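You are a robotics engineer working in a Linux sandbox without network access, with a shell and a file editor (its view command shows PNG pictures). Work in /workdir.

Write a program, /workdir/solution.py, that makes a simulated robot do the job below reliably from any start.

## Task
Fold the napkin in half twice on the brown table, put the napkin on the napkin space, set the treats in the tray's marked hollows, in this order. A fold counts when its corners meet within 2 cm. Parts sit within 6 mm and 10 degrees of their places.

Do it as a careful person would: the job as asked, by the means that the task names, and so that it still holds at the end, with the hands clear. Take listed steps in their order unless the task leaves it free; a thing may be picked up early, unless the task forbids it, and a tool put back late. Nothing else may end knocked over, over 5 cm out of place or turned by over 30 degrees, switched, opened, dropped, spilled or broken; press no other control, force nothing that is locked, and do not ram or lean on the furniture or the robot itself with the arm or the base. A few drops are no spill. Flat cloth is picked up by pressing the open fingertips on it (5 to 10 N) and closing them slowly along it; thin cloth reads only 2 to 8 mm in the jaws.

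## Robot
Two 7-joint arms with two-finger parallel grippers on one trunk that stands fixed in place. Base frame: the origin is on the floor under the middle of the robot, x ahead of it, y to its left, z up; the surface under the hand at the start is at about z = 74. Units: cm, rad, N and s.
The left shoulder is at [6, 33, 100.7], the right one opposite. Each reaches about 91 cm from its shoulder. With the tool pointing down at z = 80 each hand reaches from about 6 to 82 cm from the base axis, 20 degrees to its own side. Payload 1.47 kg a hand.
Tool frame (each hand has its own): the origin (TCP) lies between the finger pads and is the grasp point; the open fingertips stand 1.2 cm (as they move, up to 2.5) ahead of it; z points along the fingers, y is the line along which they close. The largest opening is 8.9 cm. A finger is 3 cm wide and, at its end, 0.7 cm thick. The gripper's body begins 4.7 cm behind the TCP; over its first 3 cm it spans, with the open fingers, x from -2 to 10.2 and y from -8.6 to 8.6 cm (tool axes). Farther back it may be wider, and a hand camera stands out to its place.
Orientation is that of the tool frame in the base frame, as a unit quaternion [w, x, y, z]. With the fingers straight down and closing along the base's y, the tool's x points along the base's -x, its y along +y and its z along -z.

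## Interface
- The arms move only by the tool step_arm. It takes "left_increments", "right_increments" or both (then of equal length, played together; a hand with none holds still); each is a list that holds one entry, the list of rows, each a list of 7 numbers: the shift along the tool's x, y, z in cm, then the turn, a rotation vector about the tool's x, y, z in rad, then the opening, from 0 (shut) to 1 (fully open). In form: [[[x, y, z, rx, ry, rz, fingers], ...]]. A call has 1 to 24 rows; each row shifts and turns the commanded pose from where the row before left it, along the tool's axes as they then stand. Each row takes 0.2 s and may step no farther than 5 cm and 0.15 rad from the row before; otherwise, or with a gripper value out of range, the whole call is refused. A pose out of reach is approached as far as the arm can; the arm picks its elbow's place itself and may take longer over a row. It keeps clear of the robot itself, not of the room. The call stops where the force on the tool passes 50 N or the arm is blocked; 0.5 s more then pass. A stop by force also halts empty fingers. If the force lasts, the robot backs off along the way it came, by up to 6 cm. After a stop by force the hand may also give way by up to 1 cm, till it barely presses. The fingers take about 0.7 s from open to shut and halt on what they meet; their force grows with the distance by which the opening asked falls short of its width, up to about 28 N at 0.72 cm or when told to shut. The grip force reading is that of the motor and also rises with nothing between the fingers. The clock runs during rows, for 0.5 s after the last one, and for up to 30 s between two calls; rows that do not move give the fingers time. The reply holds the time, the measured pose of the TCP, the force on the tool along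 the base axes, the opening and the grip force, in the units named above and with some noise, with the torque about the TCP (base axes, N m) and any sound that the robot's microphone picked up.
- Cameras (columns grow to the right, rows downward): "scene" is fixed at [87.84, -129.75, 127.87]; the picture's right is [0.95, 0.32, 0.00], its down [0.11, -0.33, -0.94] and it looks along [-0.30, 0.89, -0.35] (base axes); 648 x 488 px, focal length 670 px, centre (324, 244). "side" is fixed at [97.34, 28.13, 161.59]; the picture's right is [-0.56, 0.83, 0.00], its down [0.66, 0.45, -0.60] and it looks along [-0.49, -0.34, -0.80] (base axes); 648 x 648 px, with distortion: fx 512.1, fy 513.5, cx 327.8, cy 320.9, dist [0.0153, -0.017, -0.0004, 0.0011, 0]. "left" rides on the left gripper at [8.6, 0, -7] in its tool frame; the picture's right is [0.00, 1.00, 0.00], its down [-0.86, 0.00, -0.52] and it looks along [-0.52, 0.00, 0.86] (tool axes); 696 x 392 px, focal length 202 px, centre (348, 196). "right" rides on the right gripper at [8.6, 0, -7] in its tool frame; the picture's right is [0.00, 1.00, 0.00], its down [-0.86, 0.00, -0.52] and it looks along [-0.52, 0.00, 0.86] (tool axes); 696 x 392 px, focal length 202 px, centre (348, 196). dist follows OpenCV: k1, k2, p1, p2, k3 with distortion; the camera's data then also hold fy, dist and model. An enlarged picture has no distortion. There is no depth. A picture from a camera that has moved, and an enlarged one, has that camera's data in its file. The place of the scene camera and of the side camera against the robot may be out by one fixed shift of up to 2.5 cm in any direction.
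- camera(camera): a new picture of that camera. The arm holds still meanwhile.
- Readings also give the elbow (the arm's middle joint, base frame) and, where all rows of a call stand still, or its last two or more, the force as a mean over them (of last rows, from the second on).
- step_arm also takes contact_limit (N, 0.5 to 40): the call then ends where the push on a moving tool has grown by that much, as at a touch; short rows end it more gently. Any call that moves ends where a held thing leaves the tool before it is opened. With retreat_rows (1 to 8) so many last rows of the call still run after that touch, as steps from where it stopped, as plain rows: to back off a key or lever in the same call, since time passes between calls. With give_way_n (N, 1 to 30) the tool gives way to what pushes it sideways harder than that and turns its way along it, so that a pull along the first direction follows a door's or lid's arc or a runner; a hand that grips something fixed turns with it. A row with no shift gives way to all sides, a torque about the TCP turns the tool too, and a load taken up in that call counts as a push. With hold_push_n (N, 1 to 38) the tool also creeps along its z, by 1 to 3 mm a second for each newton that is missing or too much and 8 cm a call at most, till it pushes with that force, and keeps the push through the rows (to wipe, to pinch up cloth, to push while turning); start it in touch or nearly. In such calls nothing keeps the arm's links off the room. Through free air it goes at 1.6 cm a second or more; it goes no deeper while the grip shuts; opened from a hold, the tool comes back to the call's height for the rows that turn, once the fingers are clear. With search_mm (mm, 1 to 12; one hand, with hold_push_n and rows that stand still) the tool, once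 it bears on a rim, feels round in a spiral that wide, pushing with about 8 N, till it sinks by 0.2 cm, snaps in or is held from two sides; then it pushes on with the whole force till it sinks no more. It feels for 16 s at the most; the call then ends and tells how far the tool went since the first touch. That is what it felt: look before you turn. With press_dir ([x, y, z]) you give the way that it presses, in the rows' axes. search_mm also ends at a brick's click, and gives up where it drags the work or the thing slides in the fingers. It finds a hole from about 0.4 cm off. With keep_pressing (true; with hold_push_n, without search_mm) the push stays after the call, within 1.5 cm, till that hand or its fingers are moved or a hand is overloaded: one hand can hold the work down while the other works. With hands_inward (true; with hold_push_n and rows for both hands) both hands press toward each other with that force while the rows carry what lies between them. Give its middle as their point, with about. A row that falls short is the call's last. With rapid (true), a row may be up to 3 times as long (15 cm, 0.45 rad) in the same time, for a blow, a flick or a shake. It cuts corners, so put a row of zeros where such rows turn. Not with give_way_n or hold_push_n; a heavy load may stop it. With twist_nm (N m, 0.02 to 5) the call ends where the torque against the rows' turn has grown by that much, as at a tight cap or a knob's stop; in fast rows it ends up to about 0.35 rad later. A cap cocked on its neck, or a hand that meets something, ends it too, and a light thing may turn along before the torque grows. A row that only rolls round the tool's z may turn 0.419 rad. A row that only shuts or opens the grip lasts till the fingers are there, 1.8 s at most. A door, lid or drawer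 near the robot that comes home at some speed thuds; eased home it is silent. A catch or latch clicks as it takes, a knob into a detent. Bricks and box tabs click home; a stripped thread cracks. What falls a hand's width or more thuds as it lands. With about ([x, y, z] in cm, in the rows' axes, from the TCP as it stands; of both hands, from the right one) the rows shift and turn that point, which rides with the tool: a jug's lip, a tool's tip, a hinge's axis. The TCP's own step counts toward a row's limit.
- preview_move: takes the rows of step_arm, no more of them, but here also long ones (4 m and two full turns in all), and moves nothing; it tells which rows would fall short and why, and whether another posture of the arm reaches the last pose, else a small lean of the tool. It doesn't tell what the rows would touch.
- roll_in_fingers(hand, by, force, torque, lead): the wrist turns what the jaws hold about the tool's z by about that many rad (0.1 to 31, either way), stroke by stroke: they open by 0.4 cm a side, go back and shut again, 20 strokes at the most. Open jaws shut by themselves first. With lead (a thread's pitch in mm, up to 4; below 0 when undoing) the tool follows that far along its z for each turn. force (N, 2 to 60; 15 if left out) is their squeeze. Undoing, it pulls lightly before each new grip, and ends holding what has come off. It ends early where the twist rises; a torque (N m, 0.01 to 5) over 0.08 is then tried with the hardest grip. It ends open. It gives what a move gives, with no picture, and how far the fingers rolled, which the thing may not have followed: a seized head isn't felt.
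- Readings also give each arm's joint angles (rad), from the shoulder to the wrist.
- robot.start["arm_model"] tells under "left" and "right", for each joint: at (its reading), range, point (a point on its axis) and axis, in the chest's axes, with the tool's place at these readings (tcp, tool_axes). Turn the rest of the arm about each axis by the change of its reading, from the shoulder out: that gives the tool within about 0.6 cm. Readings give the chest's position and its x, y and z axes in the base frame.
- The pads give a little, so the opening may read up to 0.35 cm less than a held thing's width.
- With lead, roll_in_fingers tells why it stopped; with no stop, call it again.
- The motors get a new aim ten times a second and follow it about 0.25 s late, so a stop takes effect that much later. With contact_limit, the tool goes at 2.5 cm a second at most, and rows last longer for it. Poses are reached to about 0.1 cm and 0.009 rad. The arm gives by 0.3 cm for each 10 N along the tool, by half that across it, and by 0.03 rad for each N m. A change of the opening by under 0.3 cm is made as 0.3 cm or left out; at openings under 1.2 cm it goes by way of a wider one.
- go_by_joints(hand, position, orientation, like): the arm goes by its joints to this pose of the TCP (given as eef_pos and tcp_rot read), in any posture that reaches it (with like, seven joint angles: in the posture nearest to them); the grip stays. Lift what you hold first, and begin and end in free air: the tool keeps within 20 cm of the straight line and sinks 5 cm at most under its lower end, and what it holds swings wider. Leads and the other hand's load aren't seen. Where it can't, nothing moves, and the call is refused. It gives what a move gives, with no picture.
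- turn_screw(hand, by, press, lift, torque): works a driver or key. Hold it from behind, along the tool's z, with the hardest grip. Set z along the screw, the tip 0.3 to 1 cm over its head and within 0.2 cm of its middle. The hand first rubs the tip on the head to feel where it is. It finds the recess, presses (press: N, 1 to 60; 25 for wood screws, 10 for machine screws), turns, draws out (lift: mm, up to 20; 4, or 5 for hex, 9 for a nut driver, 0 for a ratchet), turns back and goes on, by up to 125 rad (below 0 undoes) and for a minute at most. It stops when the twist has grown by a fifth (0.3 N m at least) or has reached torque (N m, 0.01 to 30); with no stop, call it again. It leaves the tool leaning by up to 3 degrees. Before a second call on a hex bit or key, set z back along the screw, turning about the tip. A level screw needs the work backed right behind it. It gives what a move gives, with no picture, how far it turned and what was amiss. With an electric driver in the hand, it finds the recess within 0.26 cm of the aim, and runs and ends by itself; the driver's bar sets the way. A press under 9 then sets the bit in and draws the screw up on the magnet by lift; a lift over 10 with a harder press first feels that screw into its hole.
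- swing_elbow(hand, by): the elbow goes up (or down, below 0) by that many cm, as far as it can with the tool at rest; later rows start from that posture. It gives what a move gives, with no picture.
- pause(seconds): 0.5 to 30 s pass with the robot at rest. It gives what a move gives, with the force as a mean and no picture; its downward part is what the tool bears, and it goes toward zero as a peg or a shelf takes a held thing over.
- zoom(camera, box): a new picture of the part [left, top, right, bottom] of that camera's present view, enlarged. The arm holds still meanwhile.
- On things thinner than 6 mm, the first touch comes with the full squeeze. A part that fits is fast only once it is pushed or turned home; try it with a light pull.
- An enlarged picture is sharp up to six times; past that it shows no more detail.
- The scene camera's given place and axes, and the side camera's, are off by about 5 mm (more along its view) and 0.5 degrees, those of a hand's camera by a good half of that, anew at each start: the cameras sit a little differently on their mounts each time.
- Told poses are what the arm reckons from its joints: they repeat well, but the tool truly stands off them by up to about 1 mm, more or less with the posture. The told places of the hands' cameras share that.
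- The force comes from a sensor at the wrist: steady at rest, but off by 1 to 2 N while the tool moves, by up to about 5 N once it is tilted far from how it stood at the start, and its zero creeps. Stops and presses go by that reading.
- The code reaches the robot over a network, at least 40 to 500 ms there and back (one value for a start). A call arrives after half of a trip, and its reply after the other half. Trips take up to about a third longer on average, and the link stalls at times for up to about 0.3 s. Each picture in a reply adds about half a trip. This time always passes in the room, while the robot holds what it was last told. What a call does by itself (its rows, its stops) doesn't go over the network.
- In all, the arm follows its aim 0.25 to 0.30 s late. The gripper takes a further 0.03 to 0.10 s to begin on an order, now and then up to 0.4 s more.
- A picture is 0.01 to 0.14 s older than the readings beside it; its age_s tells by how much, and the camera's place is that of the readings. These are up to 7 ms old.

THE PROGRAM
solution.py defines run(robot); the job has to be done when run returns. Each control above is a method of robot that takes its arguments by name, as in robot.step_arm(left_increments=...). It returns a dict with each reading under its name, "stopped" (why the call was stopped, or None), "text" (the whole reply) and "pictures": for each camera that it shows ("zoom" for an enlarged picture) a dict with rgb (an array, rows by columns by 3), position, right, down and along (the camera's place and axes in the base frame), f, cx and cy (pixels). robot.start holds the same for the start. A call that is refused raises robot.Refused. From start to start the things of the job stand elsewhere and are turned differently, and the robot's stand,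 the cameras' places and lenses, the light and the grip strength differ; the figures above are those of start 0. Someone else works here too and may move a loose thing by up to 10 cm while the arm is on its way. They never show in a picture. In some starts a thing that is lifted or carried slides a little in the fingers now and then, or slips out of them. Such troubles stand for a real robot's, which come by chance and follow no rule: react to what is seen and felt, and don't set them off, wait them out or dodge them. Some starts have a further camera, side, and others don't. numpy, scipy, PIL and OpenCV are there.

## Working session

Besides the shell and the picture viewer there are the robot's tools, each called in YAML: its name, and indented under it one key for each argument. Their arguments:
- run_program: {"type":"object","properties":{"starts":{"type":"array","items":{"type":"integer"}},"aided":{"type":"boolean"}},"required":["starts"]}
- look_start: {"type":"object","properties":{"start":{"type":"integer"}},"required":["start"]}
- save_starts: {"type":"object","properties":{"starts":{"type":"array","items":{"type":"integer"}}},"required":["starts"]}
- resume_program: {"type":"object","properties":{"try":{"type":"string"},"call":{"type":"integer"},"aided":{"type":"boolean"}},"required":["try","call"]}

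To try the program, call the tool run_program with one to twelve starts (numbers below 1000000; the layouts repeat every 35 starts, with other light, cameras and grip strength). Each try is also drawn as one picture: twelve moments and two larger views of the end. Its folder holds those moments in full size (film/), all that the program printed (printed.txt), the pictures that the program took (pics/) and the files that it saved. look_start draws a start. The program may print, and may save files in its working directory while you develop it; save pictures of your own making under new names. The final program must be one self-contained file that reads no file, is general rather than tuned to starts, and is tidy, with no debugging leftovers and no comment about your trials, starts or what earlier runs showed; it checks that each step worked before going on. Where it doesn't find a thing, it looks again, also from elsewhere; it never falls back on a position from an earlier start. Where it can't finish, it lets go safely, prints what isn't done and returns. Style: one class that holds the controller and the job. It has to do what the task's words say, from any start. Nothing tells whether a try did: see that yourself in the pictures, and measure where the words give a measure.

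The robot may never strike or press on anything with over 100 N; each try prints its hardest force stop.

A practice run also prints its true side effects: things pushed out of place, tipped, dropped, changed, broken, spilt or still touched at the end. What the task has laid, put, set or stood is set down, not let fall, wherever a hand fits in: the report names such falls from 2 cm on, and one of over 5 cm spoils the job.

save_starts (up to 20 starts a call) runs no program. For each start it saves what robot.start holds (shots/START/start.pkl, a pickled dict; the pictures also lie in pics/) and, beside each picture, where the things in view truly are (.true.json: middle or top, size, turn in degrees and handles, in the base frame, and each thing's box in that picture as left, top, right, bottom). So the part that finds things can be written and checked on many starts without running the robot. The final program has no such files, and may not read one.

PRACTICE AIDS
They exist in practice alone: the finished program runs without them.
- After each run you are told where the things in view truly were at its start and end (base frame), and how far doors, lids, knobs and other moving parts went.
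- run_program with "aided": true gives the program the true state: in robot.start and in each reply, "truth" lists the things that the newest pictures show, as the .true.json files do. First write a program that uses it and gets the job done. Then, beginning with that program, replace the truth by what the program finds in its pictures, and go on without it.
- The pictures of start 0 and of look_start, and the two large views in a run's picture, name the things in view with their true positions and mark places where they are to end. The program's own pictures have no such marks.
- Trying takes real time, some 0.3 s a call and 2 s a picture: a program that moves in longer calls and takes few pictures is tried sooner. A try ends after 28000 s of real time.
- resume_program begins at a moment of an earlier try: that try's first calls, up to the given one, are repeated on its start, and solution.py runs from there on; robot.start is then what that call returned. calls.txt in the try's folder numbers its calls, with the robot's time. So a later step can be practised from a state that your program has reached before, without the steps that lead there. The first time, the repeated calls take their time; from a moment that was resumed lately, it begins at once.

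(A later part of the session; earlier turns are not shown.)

```bash
cd /workdir; wc -l src/*.py exp/*.py
```

```text
   293 src/a_head.py
   131 src/b_motion.py
    68 src/c_camera.py
    58 src/d_napkin_vision.py
   123 src/e_thing_vision.py
    57 src/f_survey.py
   219 src/g_cloth.py
   310 src/h_treats.py
    32 src/i_job.py
    12 exp/c2.py
     7 exp/cloth.py
    26 exp/collect.py
    32 exp/corner.py
    76 exp/devbase.py
    36 exp/drag.py
    34 exp/far.py
    18 exp/fruit.py
    26 exp/full.py
    46 exp/inst.py
    11 exp/job.py
    39 exp/jog.py
    24 exp/lay.py
    31 exp/lean.py
    23 exp/p2.py
    21 exp/p3.py
    19 exp/pie.py
    32 exp/pin.py
    15 exp/probe.py
    33 exp/quick.py
    17 exp/relay_.py
    38 exp/s1.py
    60 exp/s2.py
    50 exp/s3.py
    42 exp/st.py
    15 exp/topple.py
    12 exp/treats.py
    44 exp/two.py
     3 exp/v.py
    12 exp/varA.py
     5 exp/varB.py
     6 exp/varC.py
     6 exp/varD.py
     4 exp/varE.py
  2166 total
```

```bash
cd /workdir; cat src/a_head.py src/g_cloth.py
```

```text
"""Fold a napkin twice, lay it on its space in the tray, then set the treats in their hollows."""
import functools
import itertools
from collections import namedtuple

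import cv2
import numpy as np
from scipy import ndimage, optimize
from scipy.spatial.transform import Rotation

HANDS = ('left', 'right')
UP = np.array([0., 0., 1.])
TABLE = 74.0
FULL_OPENING = 8.89
CAMERA_IN_TOOL = np.array([8.6, 0., -7.])
CLEAR_RAY = np.array([-0.24, 0., 0.97])  # middle of the view that the fingers leave free (tool axes)
REST_POSTURE = np.array([0., 0., 0., 2., 0., 1., 0.])
EASY_REACH = 83  # from a shoulder along the table
HANDY = np.array([42., 12.])  # where both hands work with ease
MOUNT_ERROR = np.array([0.25, 0.25, 0.3, 0.005, 0.005, 0.005])  # usual shift and turn of a hand camera

NAPKIN, PITCH, BAND = 32.0, 6.4, 1.8  # side, and spacing and width of its green bands


class Failed(Exception):
    """A step could not be done."""


def heading(degrees):
    return np.array([np.cos(np.radians(degrees)), np.sin(np.radians(degrees)), 0.])


def bearing(v):
    return np.degrees(np.arctan2(v[1], v[0]))


def wrap(degrees, period=360.):
    return (degrees + period / 2) % period - period / 2


def tilt(direction):
    return np.degrees(np.arccos(np.clip(direction[2], -1, 1)))


def at(point, z):
    return np.array([point[0], point[1], z], float)


def apart(a, b):
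    return np.hypot(a[0] - b[0], a[1] - b[1])


def turn(axis, degrees):
    return Rotation.from_rotvec(np.asarray(axis) * np.radians(degrees)).as_matrix()


def leaning(toward, degrees):
    """Rotation that tips the hand's body toward a bearing."""
    return turn(heading(toward + 90), degrees)


def pointing_down(camera_side):
    """Tool axes with the fingers straight down and the camera on the given bearing."""
    return np.stack([heading(camera_side), heading(camera_side - 90), -UP], axis=1)


def lean_of(axes):
    """Degrees by which a hand's body leans away from its camera's side."""
    return np.degrees(np.arctan2(axes[2, 0], -axes[2, 2]))


def tip_ahead(opening):
    """How far the fingertips stand ahead of the TCP."""
    return np.interp(opening, [0, 3, 4.5, 6, 7, 8, 8.9], [2.5, 2.47, 2.36, 2.15, 1.9, 1.6, 1.2])


def redness(rgb):
    return (rgb[..., 0] - rgb[..., 1]) / (rgb[..., 0] + rgb[..., 1] + 20)


def plaid(along, across):
    """The napkin's redness at these distances from a crossing of its bands."""
    band = [np.clip(0.5 + 5 * (BAND / 2 - np.abs(wrap(d, PITCH))), 0, 1) for d in (along[:, None], across[None, :])]
    return (0.6 - np.maximum(*band)).astype(np.float32)


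def best_match(image, template):
    """Correlation of the template's best fit and the (row, column) of its middle there."""
    scores = cv2.matchTemplate(np.nan_to_num(image, nan=0.15), template, cv2.TM_CCOEFF_NORMED)
    row, column = np.unravel_index(scores.argmax(), scores.shape)
    scores = np.pad(scores, 1, mode='reflect')
    lines = scores[row:row + 3, column + 1], scores[row + 1, column:column + 3]
    fraction = [0.5 * (a - c) / min(a - 2 * b + c, -1e-6) for a, b, c in lines]
    return scores.max(), np.array([row, column]) + fraction + (np.array(template.shape) - 1) / 2


def place_of(places, index):
    return places[0, 0] + index[0] * (places[1, 0] - places[0, 0]) + index[1] * (places[0, 1] - places[0, 0])


def brightness(rgb):
    return np.log(rgb[..., 1] + rgb[..., 2] + 40)


def yellowness(rgb):
    return 1.5 * np.log(rgb[..., 0] + rgb[..., 1] + 40)


def warmth(rgb):
    return np.log(np.maximum(rgb[..., 0] - rgb[..., 2], 0) + 40)


def depth_of_colour(rgb):
    return 2 * np.log((rgb[..., 0] + 20) / (rgb[..., 1] + rgb[..., 2] + 40))


def ring(radius, sign=1, centre=(0, 0)):
    """Outline rows (x, y, nx, ny); the normals point inward for sign 1."""
    out = np.array([heading(a)[:2] for a in np.arange(0, 360, 10)])
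    return np.c_[centre + radius * out, -sign * out]


def polygon(corners, sign=1):
    """Outline rows of a counter-clockwise polygon."""
    rows = []
    for a, b in zip(np.array(corners, float), np.roll(corners, -1, axis=0)):
        length = np.linalg.norm(b - a)
        normal = sign * np.array([a[1] - b[1], b[0] - a[0]]) / length
        count = int(np.ceil(length / 0.6))
        rows += [np.r_[a + (b - a) * (n + 0.5) / count, normal] for n in range(count)]
    return np.array(rows)


def rectangle(length, width, sign=1, centre=(0, 0)):
    return polygon(np.array([(-1, -1), (1, -1), (1, 1), (-1, 1)]) * [length / 2, width / 2] + centre, sign)


def mirrored(side):
    """Outline rows of a shape that is the same on both sides of its axis."""
    return polygon([(x, -y) for x, y in side] + side[::-1])


def placed(local, centre, angle):
    """Points given along and to the left of a bearing, in the base frame."""
    local = np.asarray(local, float)
    return centre + local[..., :1] * heading(angle) + local[..., 1:2] * heading(angle + 90)


def outside(points, centre, angle, size):
    """How far points lie outside a rectangle; below zero within it."""
    local = (points - centre) @ np.c_[heading(angle), heading(angle + 90)]
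    return (np.abs(local) - np.divide(size, 2)).max(-1)


# How the hands hold a crease. half: half their spacing; splay: how far each leans outward
# back_to_back: whether their cameras face away from each other; skew: how far the jaws are turned off the crease
# length: cloth that hangs from the fingertips; tilt: their lean as it touches down
# drag, tail: how far it is drawn along while and after it is lowered
Hold = namedtuple('Hold', 'half splay back_to_back skew length tilt drag tail', defaults=[0] * 5)
CARRYING = Hold(0, {'right': 0}, True)
SCOOP_LEAN, SCOOP_ASIDE = 40, 0.7

# size, result: the napkin before and after; offsets: of each pinch from its even place; 
# marks: the crossing by each pinch, and how far it may shift that along the crease (not at all where the cloth bulges)
# opening, rate: from where and by how much a row the jaws close; least: what they read with all layers in them
# direction, lean: how it is best laid down; behind: where its middle then lies from the fingertips
# quarter: the turn from there to its new bearing
Fold = namedtuple('Fold', 'hold size result offsets marks opening rate least direction lean behind quarter')
OPEN, STRIP, SQUARE = (NAPKIN, NAPKIN), (NAPKIN, NAPKIN / 2), (NAPKIN / 2, NAPKIN / 2)
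FIRST_FOLD = Fold(Hold(14.0, {'left': 0, 'right': 0}, False, skew=-5.5, length=13.7, tilt=15, drag=2.0, tail=0.7),
                  OPEN, STRIP, offsets={'left': (-0.08, 0), 'right': (-0.17, 0)}, marks={'left': (-12.8, 0.7), 'right': (12.8, 0.7)},
                  opening=4.6, rate=0.575, least=0.08, direction=110, lean=35, behind=5.3, quarter=90)
SECOND_FOLD = Fold(Hold(5.7, {'left': 12, 'right': 12}, True, skew=0, length=11.55, tilt=25, drag=3.5, tail=3.0),
                   STRIP, SQUARE, offsets={'left': (-0.45, 0.3), 'right': (-0.45, -0.6)}, marks={'left': (-1.6, 0), 'right': (4.8, 0.7)},
                   opening=FULL_OPENING, rate=0.278, least=0.18, direction=200, lean=0, behind=2.9, quarter=0)


def on_crease(hold, middle, toward, lean=0., opening=None):
    """Waypoint with the shut fingertips on a crease that is to be laid down toward a bearing."""
    waypoint = {}
    for hand, splay in hold.splay.items():
        side = toward + (90 if hand == 'right' else -90)
        axes = leaning(toward, lean) @ leaning(side, splay) @ pointing_down(hold.skew + (side if hold.back_to_back else toward - 90))
        tip = middle + hold.half * heading(side) + 1.5 * np.sin(np.radians(splay)) * UP
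        waypoint[hand] = tip - tip_ahead(0) * axes[:, 2], axes, opening
    return waypoint


def laying(hold, start, toward, end, direction, lean):
    """Two lists of (fingertips, bearing, lean): cloth is lifted at start and carried hanging, then laid flat up to end."""
    forward, run = heading(direction), hold.length + hold.drag
    touch = end - (run + hold.tail) * forward
    hanging = touch - 1.5 * forward + (hold.length + 2) * UP
    carried = [(at(start + share * (hanging - start), hanging[2]), toward + share * (direction - toward),
                hold.tilt * share ** 2) for share in np.linspace(0, 1, 9)] + [(hanging, direction, hold.tilt)]
    sinking = [(touch + run * (1 - (1 - share) ** 1.4) * forward + np.interp(share, (0, 1), (hold.length - 0.3, 1.5)) * UP,
                direction, np.interp(share, (0.3, 0.9), (hold.tilt, lean))) for share in np.linspace(0, 1, 9)]
    return carried, sinking + [(end + z * UP, direction, lean) for z in (1.5, 1 + lean / 150)]


def leaving(tip, toward, lean):
    """(fingertips, bearing, lean, opening) by which a crease that has been laid down is let go."""
    steps = [(tip, toward, lean, opening) for opening in np.interp(range(4), (0, 2), (1.3, 4 - lean / 16))]
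    return steps + [(tip + ahead * heading(toward) + rise * UP, toward, lean * (rise < 5), None)
                    for ahead, rise in ((2, 1.8), (2 + lean / 25, 3.7), (3 + lean / 25, 12))]


def scooping(hold, middle, toward, ahead, opening, rise=0.):
    """Waypoint with the lower fingertip just off the table, this far from the napkin's middle toward its crease."""
    axes = on_crease(hold, middle, toward, SCOOP_LEAN)['right'][1]
    lower = leaning(toward, SCOOP_LEAN) @ heading(toward)
    lip = at(middle + ahead * heading(toward), TABLE + 0.08 - 0.7 * lower[2] + rise)
    return {'right': (lip - lower * opening / 2 - axes[:, 2] * tip_ahead(opening), axes, opening)}


def ferrying(start, toward, end, direction, lean, late, height=0.):
    """Three lists of (fingertips, bearing, lean): scooped cloth is lifted, carried hanging and drawn over a rim to end.

    It sinks late where the table may end just before the rim, so that it does not dip past that edge.
    """
    rising = [(at(start + ahead * heading(toward), TABLE + z), toward, SCOOP_LEAN)
              for ahead, z in ((0.3, 1.5), (0.3, 4), (-0.5, 7), (-2, 10), (-4, 12.5), (-4.5, 15))]
    sinking = [(at(end - short * heading(direction), TABLE + z + late * np.interp(short, (7, 16, 19, 22), (0, 2, 2, 0))),
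                direction, np.interp(short, (5, 13), (lean, SCOOP_LEAN)))
               for short, z in ((22, 15), (20.5, 13), (18.5, 11), (16, 8.7), (13, 6.5), (10, 5), (7, 4), (4, 3.1),
                                (2, 2.6), (0, 2.3), (0, 2))]
    first, last = rising[-1][0], sinking[0][0]
    hanging = [(at(first + share * (last - first), max(height, last[2])), toward + share * (direction - toward), SCOOP_LEAN)
               for share in np.linspace(0, 1, 7)]
    return rising, hanging, sinking


# outline, level: what is seen from above and how high it lies; bulge: how round it is there; turns: bearings to try
# tint: green's share between blue and red; squeeze: opening asked of the jaws; grip: height of the fingertips
Treat = namedtuple('Treat', 'outline level bulge turns features least tint width squeeze height grip hollow')
CARROT = mirrored([(-5.8, 0.9), (-4.6, 1.26), (1.2, 1.15), (4.95, 0.85), (5.9, 0.28)])
BOTTLE = mirrored([(-5.35, 2.4), (1.0, 2.4), (3.3, 1.5), (4.4, 1.5)])
FALLEN = 'fallen milk'
PIE = np.r_[ring(2.13, -1), polygon([heading(36 * n)[:2] * (0.95 if n % 2 else 2.0) for n in range(10)])]
TREATS = {
    'carrot': Treat(CARROT, 1.1, 1.1, range(0, 360, 6), [warmth], 0.78, (0.2, 0.6), 2.3, 1.5, 2.5, 0.2, (4.43, 0.)),
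    'pie': Treat(PIE, 2.7, 0, range(0, 72, 9), [brightness], 0.45, None, 5.4, 4.9, 2.9, 1.25, (9.62, -4.5)),
    'apple': Treat(ring(2.65), 2.6, 2.8, [0], [redness, depth_of_colour], 0.5, (-0.6, 0.18), 5.5, 4.0, 4.8, 1.3, (17.03, -4.5)),
    'orange': Treat(ring(2.8), 2.2, 2.2, [0], [warmth, depth_of_colour, yellowness], 0.55, (0.2, 0.8), 5.5, 3.8, 4.4, 1.25, (17.03, 6.2)),
    'milk': Treat(ring(1.62), 10.2, 0, [0], [redness, depth_of_colour], 0.6, (-0.6, 0.18), 4.8, 4.0, 10.4, 4.0, (9.62, 6.2)),
    FALLEN: Treat(BOTTLE, 2.4, 2.0, range(0, 360, 6), [brightness], 0.7, None, 4.8, 4.0, 4.8, 0.4, (9.62, 6.2)),
}
WANTED, LONG = [name for name in TREATS if name != FALLEN], ('carrot', FALLEN)
STEMS = {'apple': 2.5, 'orange': 2.2}  # how far the dark stalk or calyx lies from the fruit's middle
ASKEW = 12  # degrees by which a stem may seem to lean
DIRECTIONS = np.array([turn(UP, 137.508 * n) @ [np.sqrt(1 - z * z), 0, z] for n, z in enumerate(np.linspace(1, -1, 3000))])
TRAY_TOP, TRAY_FLOOR, TRAY_SIZE = TABLE + 1.8, TABLE + 0.8, (41.3, 23.0)
NAPKIN_SPACE, SPACE_SIDE = (-9.15, 0.), 20.85
TRAY_FRAME = np.r_[rectangle(*TRAY_SIZE), rectangle(SPACE_SIDE, SPACE_SIDE, -1, NAPKIN_SPACE),
                   rectangle(3.2, 14, -1, TREATS['carrot'].hollow)]
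HOLLOWS = {name: ring(radius, -1, TREATS[name].hollow)
           for name, radius in (('pie', 2.6), ('apple', 2.4), ('orange', 2.4), ('milk', 2.55))}


def in_hand_boxes(opening):
    """The room that a hand takes, as (lowest, highest) corners in the tool's axes."""
    return np.array([((-1.5, -opening / 2 - 1.0, -1), (1.5, opening / 2 + 1.0, 2.5)),
                     ((-2, -opening / 2 - 2.5, -4), (2, opening / 2 + 2.5, -1)),
                     ((-2, -8.6, -11), (2, 8.6, -4)),
                     ((2, -3, -13), (10.5, 3, -4.7)),
                     ((-4.5, -6.5, -26), (4.5, 6.5, -7.7))])


def surface(name, centre, angle):
    """Points on the sides and top of a treat whose outline lies at this place."""
    treat = TREATS[name]
    shape = treat.outline if name in LONG else ring(treat.width / 2)
    sections = [(1, treat.level), (0.6, treat.height)]
    if name == 'milk':
        sections = [(1, 2), (1, 4), (1, 6), (0.8, 8), (0.7, treat.height)]
    return np.concatenate([placed(size * shape[::2, :2], centre + (z - treat.level) * UP, angle)
                           for size, z in sections])


def holding(name, centre, floor, side, lean, roll=0.):
    """Pose of the hand round a treat that stands on a floor, with the camera on the given side."""
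    treat = TREATS[name]
    axes = turn(heading(side), roll) @ leaning(side + 180, lean) @ pointing_down(side)
    lowest = np.abs(axes[2]) @ [1.3, treat.width / 2 + 0.5, tip_ahead(treat.width)]
    contact = at(centre, floor + min(treat.level, treat.grip + 1.5))
    return contact + axes[:, 2] * (floor + treat.grip + lowest - contact[2]) / axes[2, 2], axes


def clearance(position, axes, opening, obstacles):
    local = ((obstacles - position) @ axes)[:, None]
    low, high = in_hand_boxes(opening).transpose(1, 0, 2)
    return np.linalg.norm(np.maximum(np.maximum(low - local, local - high), 0), axis=2).min(initial=99)

    # ---------------------------------------------------------------- napkin

    def see_napkin(self):
        """Look where the napkin lies, and that it lies as neatly as it should; gives its middle and bearing."""
        near, angle, size = self.napkin
        for farther, swing in (0, 0), (10, 40), (16, -40):
            view = self.look('right', near, 0.4 * size[0] + 12 + farther, 0.5 * size[0] + 24 + farther, swing)
            found = self.find_napkin(view, size, near, 12, angle + np.arange(-30, 31, 2.))
            self.note('stray', found and self.stray_cloth(view, *found, size))
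            if found and (size == OPEN or self.stray_cloth(view, *found, size) < 3):
                self.napkin = *found, size
                self.note_treats(view, found[0])
                return found
        raise Failed('I do not see the napkin lie flat with its corners together')

    def hindrance(self, waypoints, patches, things):
        """How badly these poses, and these patches (middle, bearing, size) of cloth, fit the arms and the things."""
        total = sum(max(0, 1.3 - outside(things, *patch).min(initial=99)) for patch in patches)
        for waypoint in waypoints:
            for hand, (position, axes, _) in waypoint.items():
                total += 2 * self.strain(hand, position, axes) + max(0, 2 - clearance(position, axes, 5, things))
        return total

    def plan_fold(self, fold, middle, toward):
        """The (end, direction, lean) that suits this fold and the step after it best."""
        hold, things, (low, high) = fold.hold, self.things(), self.bounds
        size = hold.length + hold.drag + hold.tail + 5, fold.size[1] + 1.5

        def plan(values):
            return at(values, TABLE), values[2], np.clip(values[3], 0, fold.lean)

        def cost(values):
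            end, direction, lean = plan(values)
            steps = sum(laying(hold, middle, toward, end, direction, lean), [])[::2]
            poses = [on_crease(hold, *step) for step in steps + leaving(*steps[-1])[-2:]]
            laid, bed = (end - distance * heading(direction) for distance in (fold.behind, size[0] / 2 - 3))
            rim = placed(rectangle(*size), bed, direction)
            if fold.result == STRIP:
                poses += [on_crease(SECOND_FOLD.hold, laid + z * UP, direction + 90) for z in (0, 14)]
            else:
                poses += [scooping(CARRYING, laid, direction, 9, 4, rise) for rise in (0, 3)]
                rim = np.r_[rim, [laid + 11.5 * heading(direction)]]
            patches = [(tip, turned, (7, size[1])) for tip, turned, _ in steps[1:4]] + [(bed, direction, size)] * 4
            overhang = max(0, low[0] - rim[:, 0].min(), (rim[:, :2] - high).max())
            unusual = ((direction - fold.direction) / 20) ** 2 + ((values[3] - fold.lean) / 22) ** 2
            return self.hindrance(poses, patches, things) + 4 * overhang + unusual + apart(end, HANDY) / 30

        fits, spread = [], np.r_[np.zeros((1, 4)), np.diag([-6, 8, 12, -8])]
        for place, share in (HANDY, 1), (middle[:2], 0.4):
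            first = np.array([*place, fold.direction, share * fold.lean])
            fits.append(optimize.minimize(cost, first, method='Nelder-Mead',
                                          options=dict(initial_simplex=first + spread, xatol=0.3, fatol=0.03)))
        best = min(fits, key=lambda fit: fit.fun)
        self.note('plan', best.fun, best.x, best.nfev)
        return plan(best.x)

    def reaching(self, hold, *step):
        """Waypoint on a crease, with the right hand leant outward as far as its reach needs."""
        for more in range(0, 15, 2):
            waypoint = on_crease(hold._replace(splay=dict(hold.splay, right=hold.splay['right'] + more)), *step)
            if self.spare_reach('right', *waypoint['right'][:2]) > 0.9:
                break
        return waypoint

    def aim(self, fold, hands):
        """Hover over the fold line and give each hand's pose on it as its own camera sees it, or None."""
        hold, (middle, toward, _) = fold.hold, self.napkin
        hover = self.reaching(hold._replace(half=max(hold.half, 11)), middle + 13 * UP, toward, 0, fold.opening)
        if not all([self.travel(hand, *hover[hand]) for hand in hands]):
            return None
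        poses = {}
        for hand in hands:
            mark, leeway = placed((0, fold.marks[hand][0]), middle, toward), fold.marks[hand][1]
            view = self.shoot(hand, mark, 18)
            whole, seen = self.find_napkin(view, fold.size, middle, 11, [toward]), self.crossing(view, mark, toward, 2.2)
            self.note('mark', hand, None if seen is None else (seen, seen - mark))
            if seen is None or whole and abs((whole[0] - middle) @ heading(toward)) > 3:
                return None
            along, across = (seen - mark) @ np.c_[heading(toward), heading(toward + 90)]
            offset = np.add(fold.offsets[hand], (along, np.clip(across, -leeway, leeway)))
            poses[hand] = self.reaching(hold, placed(offset, middle, toward), toward)[hand]
        return poses

    def pinch(self, poses, opening, rate):
        """Press the open fingertips on the cloth and close them along it, by about rate cm a row."""
        sunk = tip_ahead(0) - tip_ahead(opening) - 0.9
        self.follow([{hand: (position + sunk * axes[:, 2] + z * UP, axes, opening)
                      for hand, (position, axes, _) in poses.items()} for z in (5, 0)])
        openings = np.r_[[opening] * 3, np.linspace(opening, 0, round(opening / rate) + 1), 0, 0]
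        for _ in range(6):
            rows = [[[0] * 6 + [width / FULL_OPENING] for width in openings[:24]]]
            reply = self.call('step_arm', hold_push_n=7, **{hand + '_increments': rows for hand in poses})
            openings = openings[openings < max(map(self.width, poses))] if reply['stopped'] else openings[24:]
            if not len(openings):
                break
        self.opening.update(dict.fromkeys(poses, 0.))
        self.note('pinch', [(hand, self.width(hand)) for hand in poses])

    def take_up(self, fold):
        """Pinch the fold line with both hands; a hand that misses a layer aims afresh and tries again."""
        missed = HANDS
        for attempt in range(3):
            if not (poses := self.aim(fold, missed)):
                break
            self.pinch(poses, min(fold.opening + 0.4 * attempt, FULL_OPENING), fold.rate)
            missed = [hand for hand in HANDS if not fold.least <= self.width(hand) < 1]
            if not missed:
                return True
            self.open_hands(missed)
        if holding := [hand for hand in HANDS if hand not in missed]:
            self.open_hands(holding)
        return False

    def open_hands(self, hands):
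        poses = {hand: self.pose(hand) for hand in hands}
        self.follow([{hand: (position + z * UP, axes, opening) for hand, (position, axes) in poses.items()}
                     for z, opening in ((0.3, 1.5), (0.3, 3), (0.3, 4.5), (6, 4.5))])

    def lead(self, hold, steps):
        """Take held cloth through these steps, going on after a stop for as long as it stays in the jaws."""
        route = [self.reaching(hold, *step) for step in steps]
        for _ in range(3):
            if self.follow(route, step=2.2) or min(self.width(hand) for hand in hold.splay) < 0.05:
                break
            here = self.pose('right')[0]
            route = route[np.argmin([np.linalg.norm(waypoint['right'][0] - here) for waypoint in route]):]

    def lay(self, hold, stages):
        for steps in stages:
            self.lead(hold, steps)
        self.follow([self.reaching(hold, *step) for step in leaving(*stages[-1][-1])])

    def draw_nearer(self):
        """Pull the open napkin along the table by its nearest corner, if the right hand cannot reach its middle line."""
        middle, toward, _ = self.napkin

        def lack(shift):
            return 1 - self.spare_reach('right', *on_crease(FIRST_FOLD.hold, middle + shift + 13 * UP, toward)['right'][:2])

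        def cost(shift):
            overhang = self.bounds[0][0] - placed(rectangle(*OPEN), middle + shift, toward)[:, 0].min()
            crowding = self.hindrance([], [(middle + shift, toward, OPEN)], self.things())
            return max(0, lack(shift)) + 3 * crowding + max(0, overhang) / 4 + np.linalg.norm(shift) / 5

        if lack(0) > 2.5:
            shift = min((length * heading(toward + 45 + aside) for length in range(2, 20) for aside in range(-25, 26, 5)), key=cost)
            axes = pointing_down(bearing(shift) + 180)
            start = middle + 17 * heading(toward + 45) + (tip_ahead(5) + 0.3) * UP
            if self.travel('right', start + 4 * UP, axes, 5) and self.move('right', start):
                self.follow([{'right': (start + share * shift, axes, None)} for share in (0, 0, 0, 1)], step=0.7, hold_push_n=4)
            self.move('right', self.pose('right')[0] + 4 * UP)
            self.note('drawn', lack(0), shift)
            self.napkin = middle + shift, toward, OPEN
            self.see_napkin()

    def fold(self, fold):
        """Lift the napkin by its middle line, so that it hangs double, and lay it down again."""
        for _ in range(4):
            if fold.size == OPEN:
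                self.draw_nearer()
            middle, toward = self.napkin[:2]
            end, direction, lean = self.plan_fold(fold, middle, toward)
            if self.take_up(fold):
                left, right = (position + tip_ahead(0) * axes[:, 2] for position, axes in map(self.pose, HANDS))
                hold = fold.hold._replace(half=apart(left, right) / 2)
                self.lay(hold, laying(hold, (left + right) / 2, toward, end, direction, lean))
                self.napkin = end - fold.behind * heading(direction), direction + fold.quarter, fold.result
            self.park('left')
            self.see_napkin()
            if self.napkin[2] == fold.result:
                return
        raise Failed('I cannot get hold of the napkin')

    def plan_transfer(self, middle, toward):
        """The hold and stages that take the folded napkin to its space, over the side of the tray that suits best."""
        space, treats, plans = placed(NAPKIN_SPACE, *self.tray), self.obstacles(), []
        for (quarter, awkward), lean in itertools.product(((0, 0), (-90, 1), (90, 1), (180, 5)), (28, 14)):
            direction = toward + wrap(self.tray[1] + quarter - toward - 20) + 20
            hold = CARRYING._replace(back_to_back=direction > toward)
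            lane = placed((-15.5, 0), space, direction)
            start, end = placed((4.8, 0), middle, toward), placed((4.8, SCOOP_ASIDE - 0.8), space, direction)
            trip = start, toward, end, direction, lean, np.any(lane[:2] < self.bounds[0] + 3)
            under = np.min([outside(treats, tip - 1.5 * heading(turned), turned, (8, 18))
                            for tip, turned, _ in ferrying(*trip)[1]], axis=0) < 1
            stages = ferrying(*trip, treats[under, 2].max(initial=0) + 16)
            poses = [on_crease(hold, *step) for step in sum(stages, [])[::2] + leaving(*stages[-1][-1])[-4:]]
            cost = self.hindrance(poses, [(lane, direction, (11, 17))] * 4, treats)
            plans.append((cost + awkward + abs(direction - toward) / 100 - lean / 14, hold, stages))
        self.note('transfer', [(cost, stages[-1][-1][1], stages[1][0][0][2]) for cost, _, stages in plans])
        return min(plans, key=lambda plan: plan[0])[1:]

    def scoop(self, hold, middle, toward, depth):
        """Slide one finger under the second crease and shut the other on it; True if all layers are in the jaws."""
        pose = functools.partial(scooping, hold, middle, toward)
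        if not self.travel('right', *pose(9, 4, 12)['right']):
            return False
        self.follow([pose(9, 4, rise) for rise in (4, 0)])
        self.follow([pose(8 - depth, opening) for opening in (*np.linspace(4, 0, 9), 0, 0)], step=0.7)
        self.note('scoop', self.width('right'))
        if self.width('right') > 0.175:
            return True
        self.follow([pose(8 - depth, opening) for opening in (1, 2, 3)] + [pose(10, 3, rise) for rise in (0.5, 10)], step=2)
        return False

    def move_napkin(self):
        """Put the folded napkin on its space."""
        for attempt in range(4):
            self.view_tray()
            middle, toward = self.see_napkin()
            middle = placed((0, SCOOP_ASIDE), middle, toward)
            hold, stages = self.plan_transfer(middle, toward)
            if self.scoop(hold, middle, toward, 3.2 + 0.4 * attempt):
                break
        else:
            raise Failed('I cannot get hold of the folded napkin')
        self.lay(hold, stages)
        self.napkin = at(placed(NAPKIN_SPACE, *self.tray), TRAY_FLOOR + 0.2), stages[-1][-1][1], SQUARE
        self.see_napkin()
```

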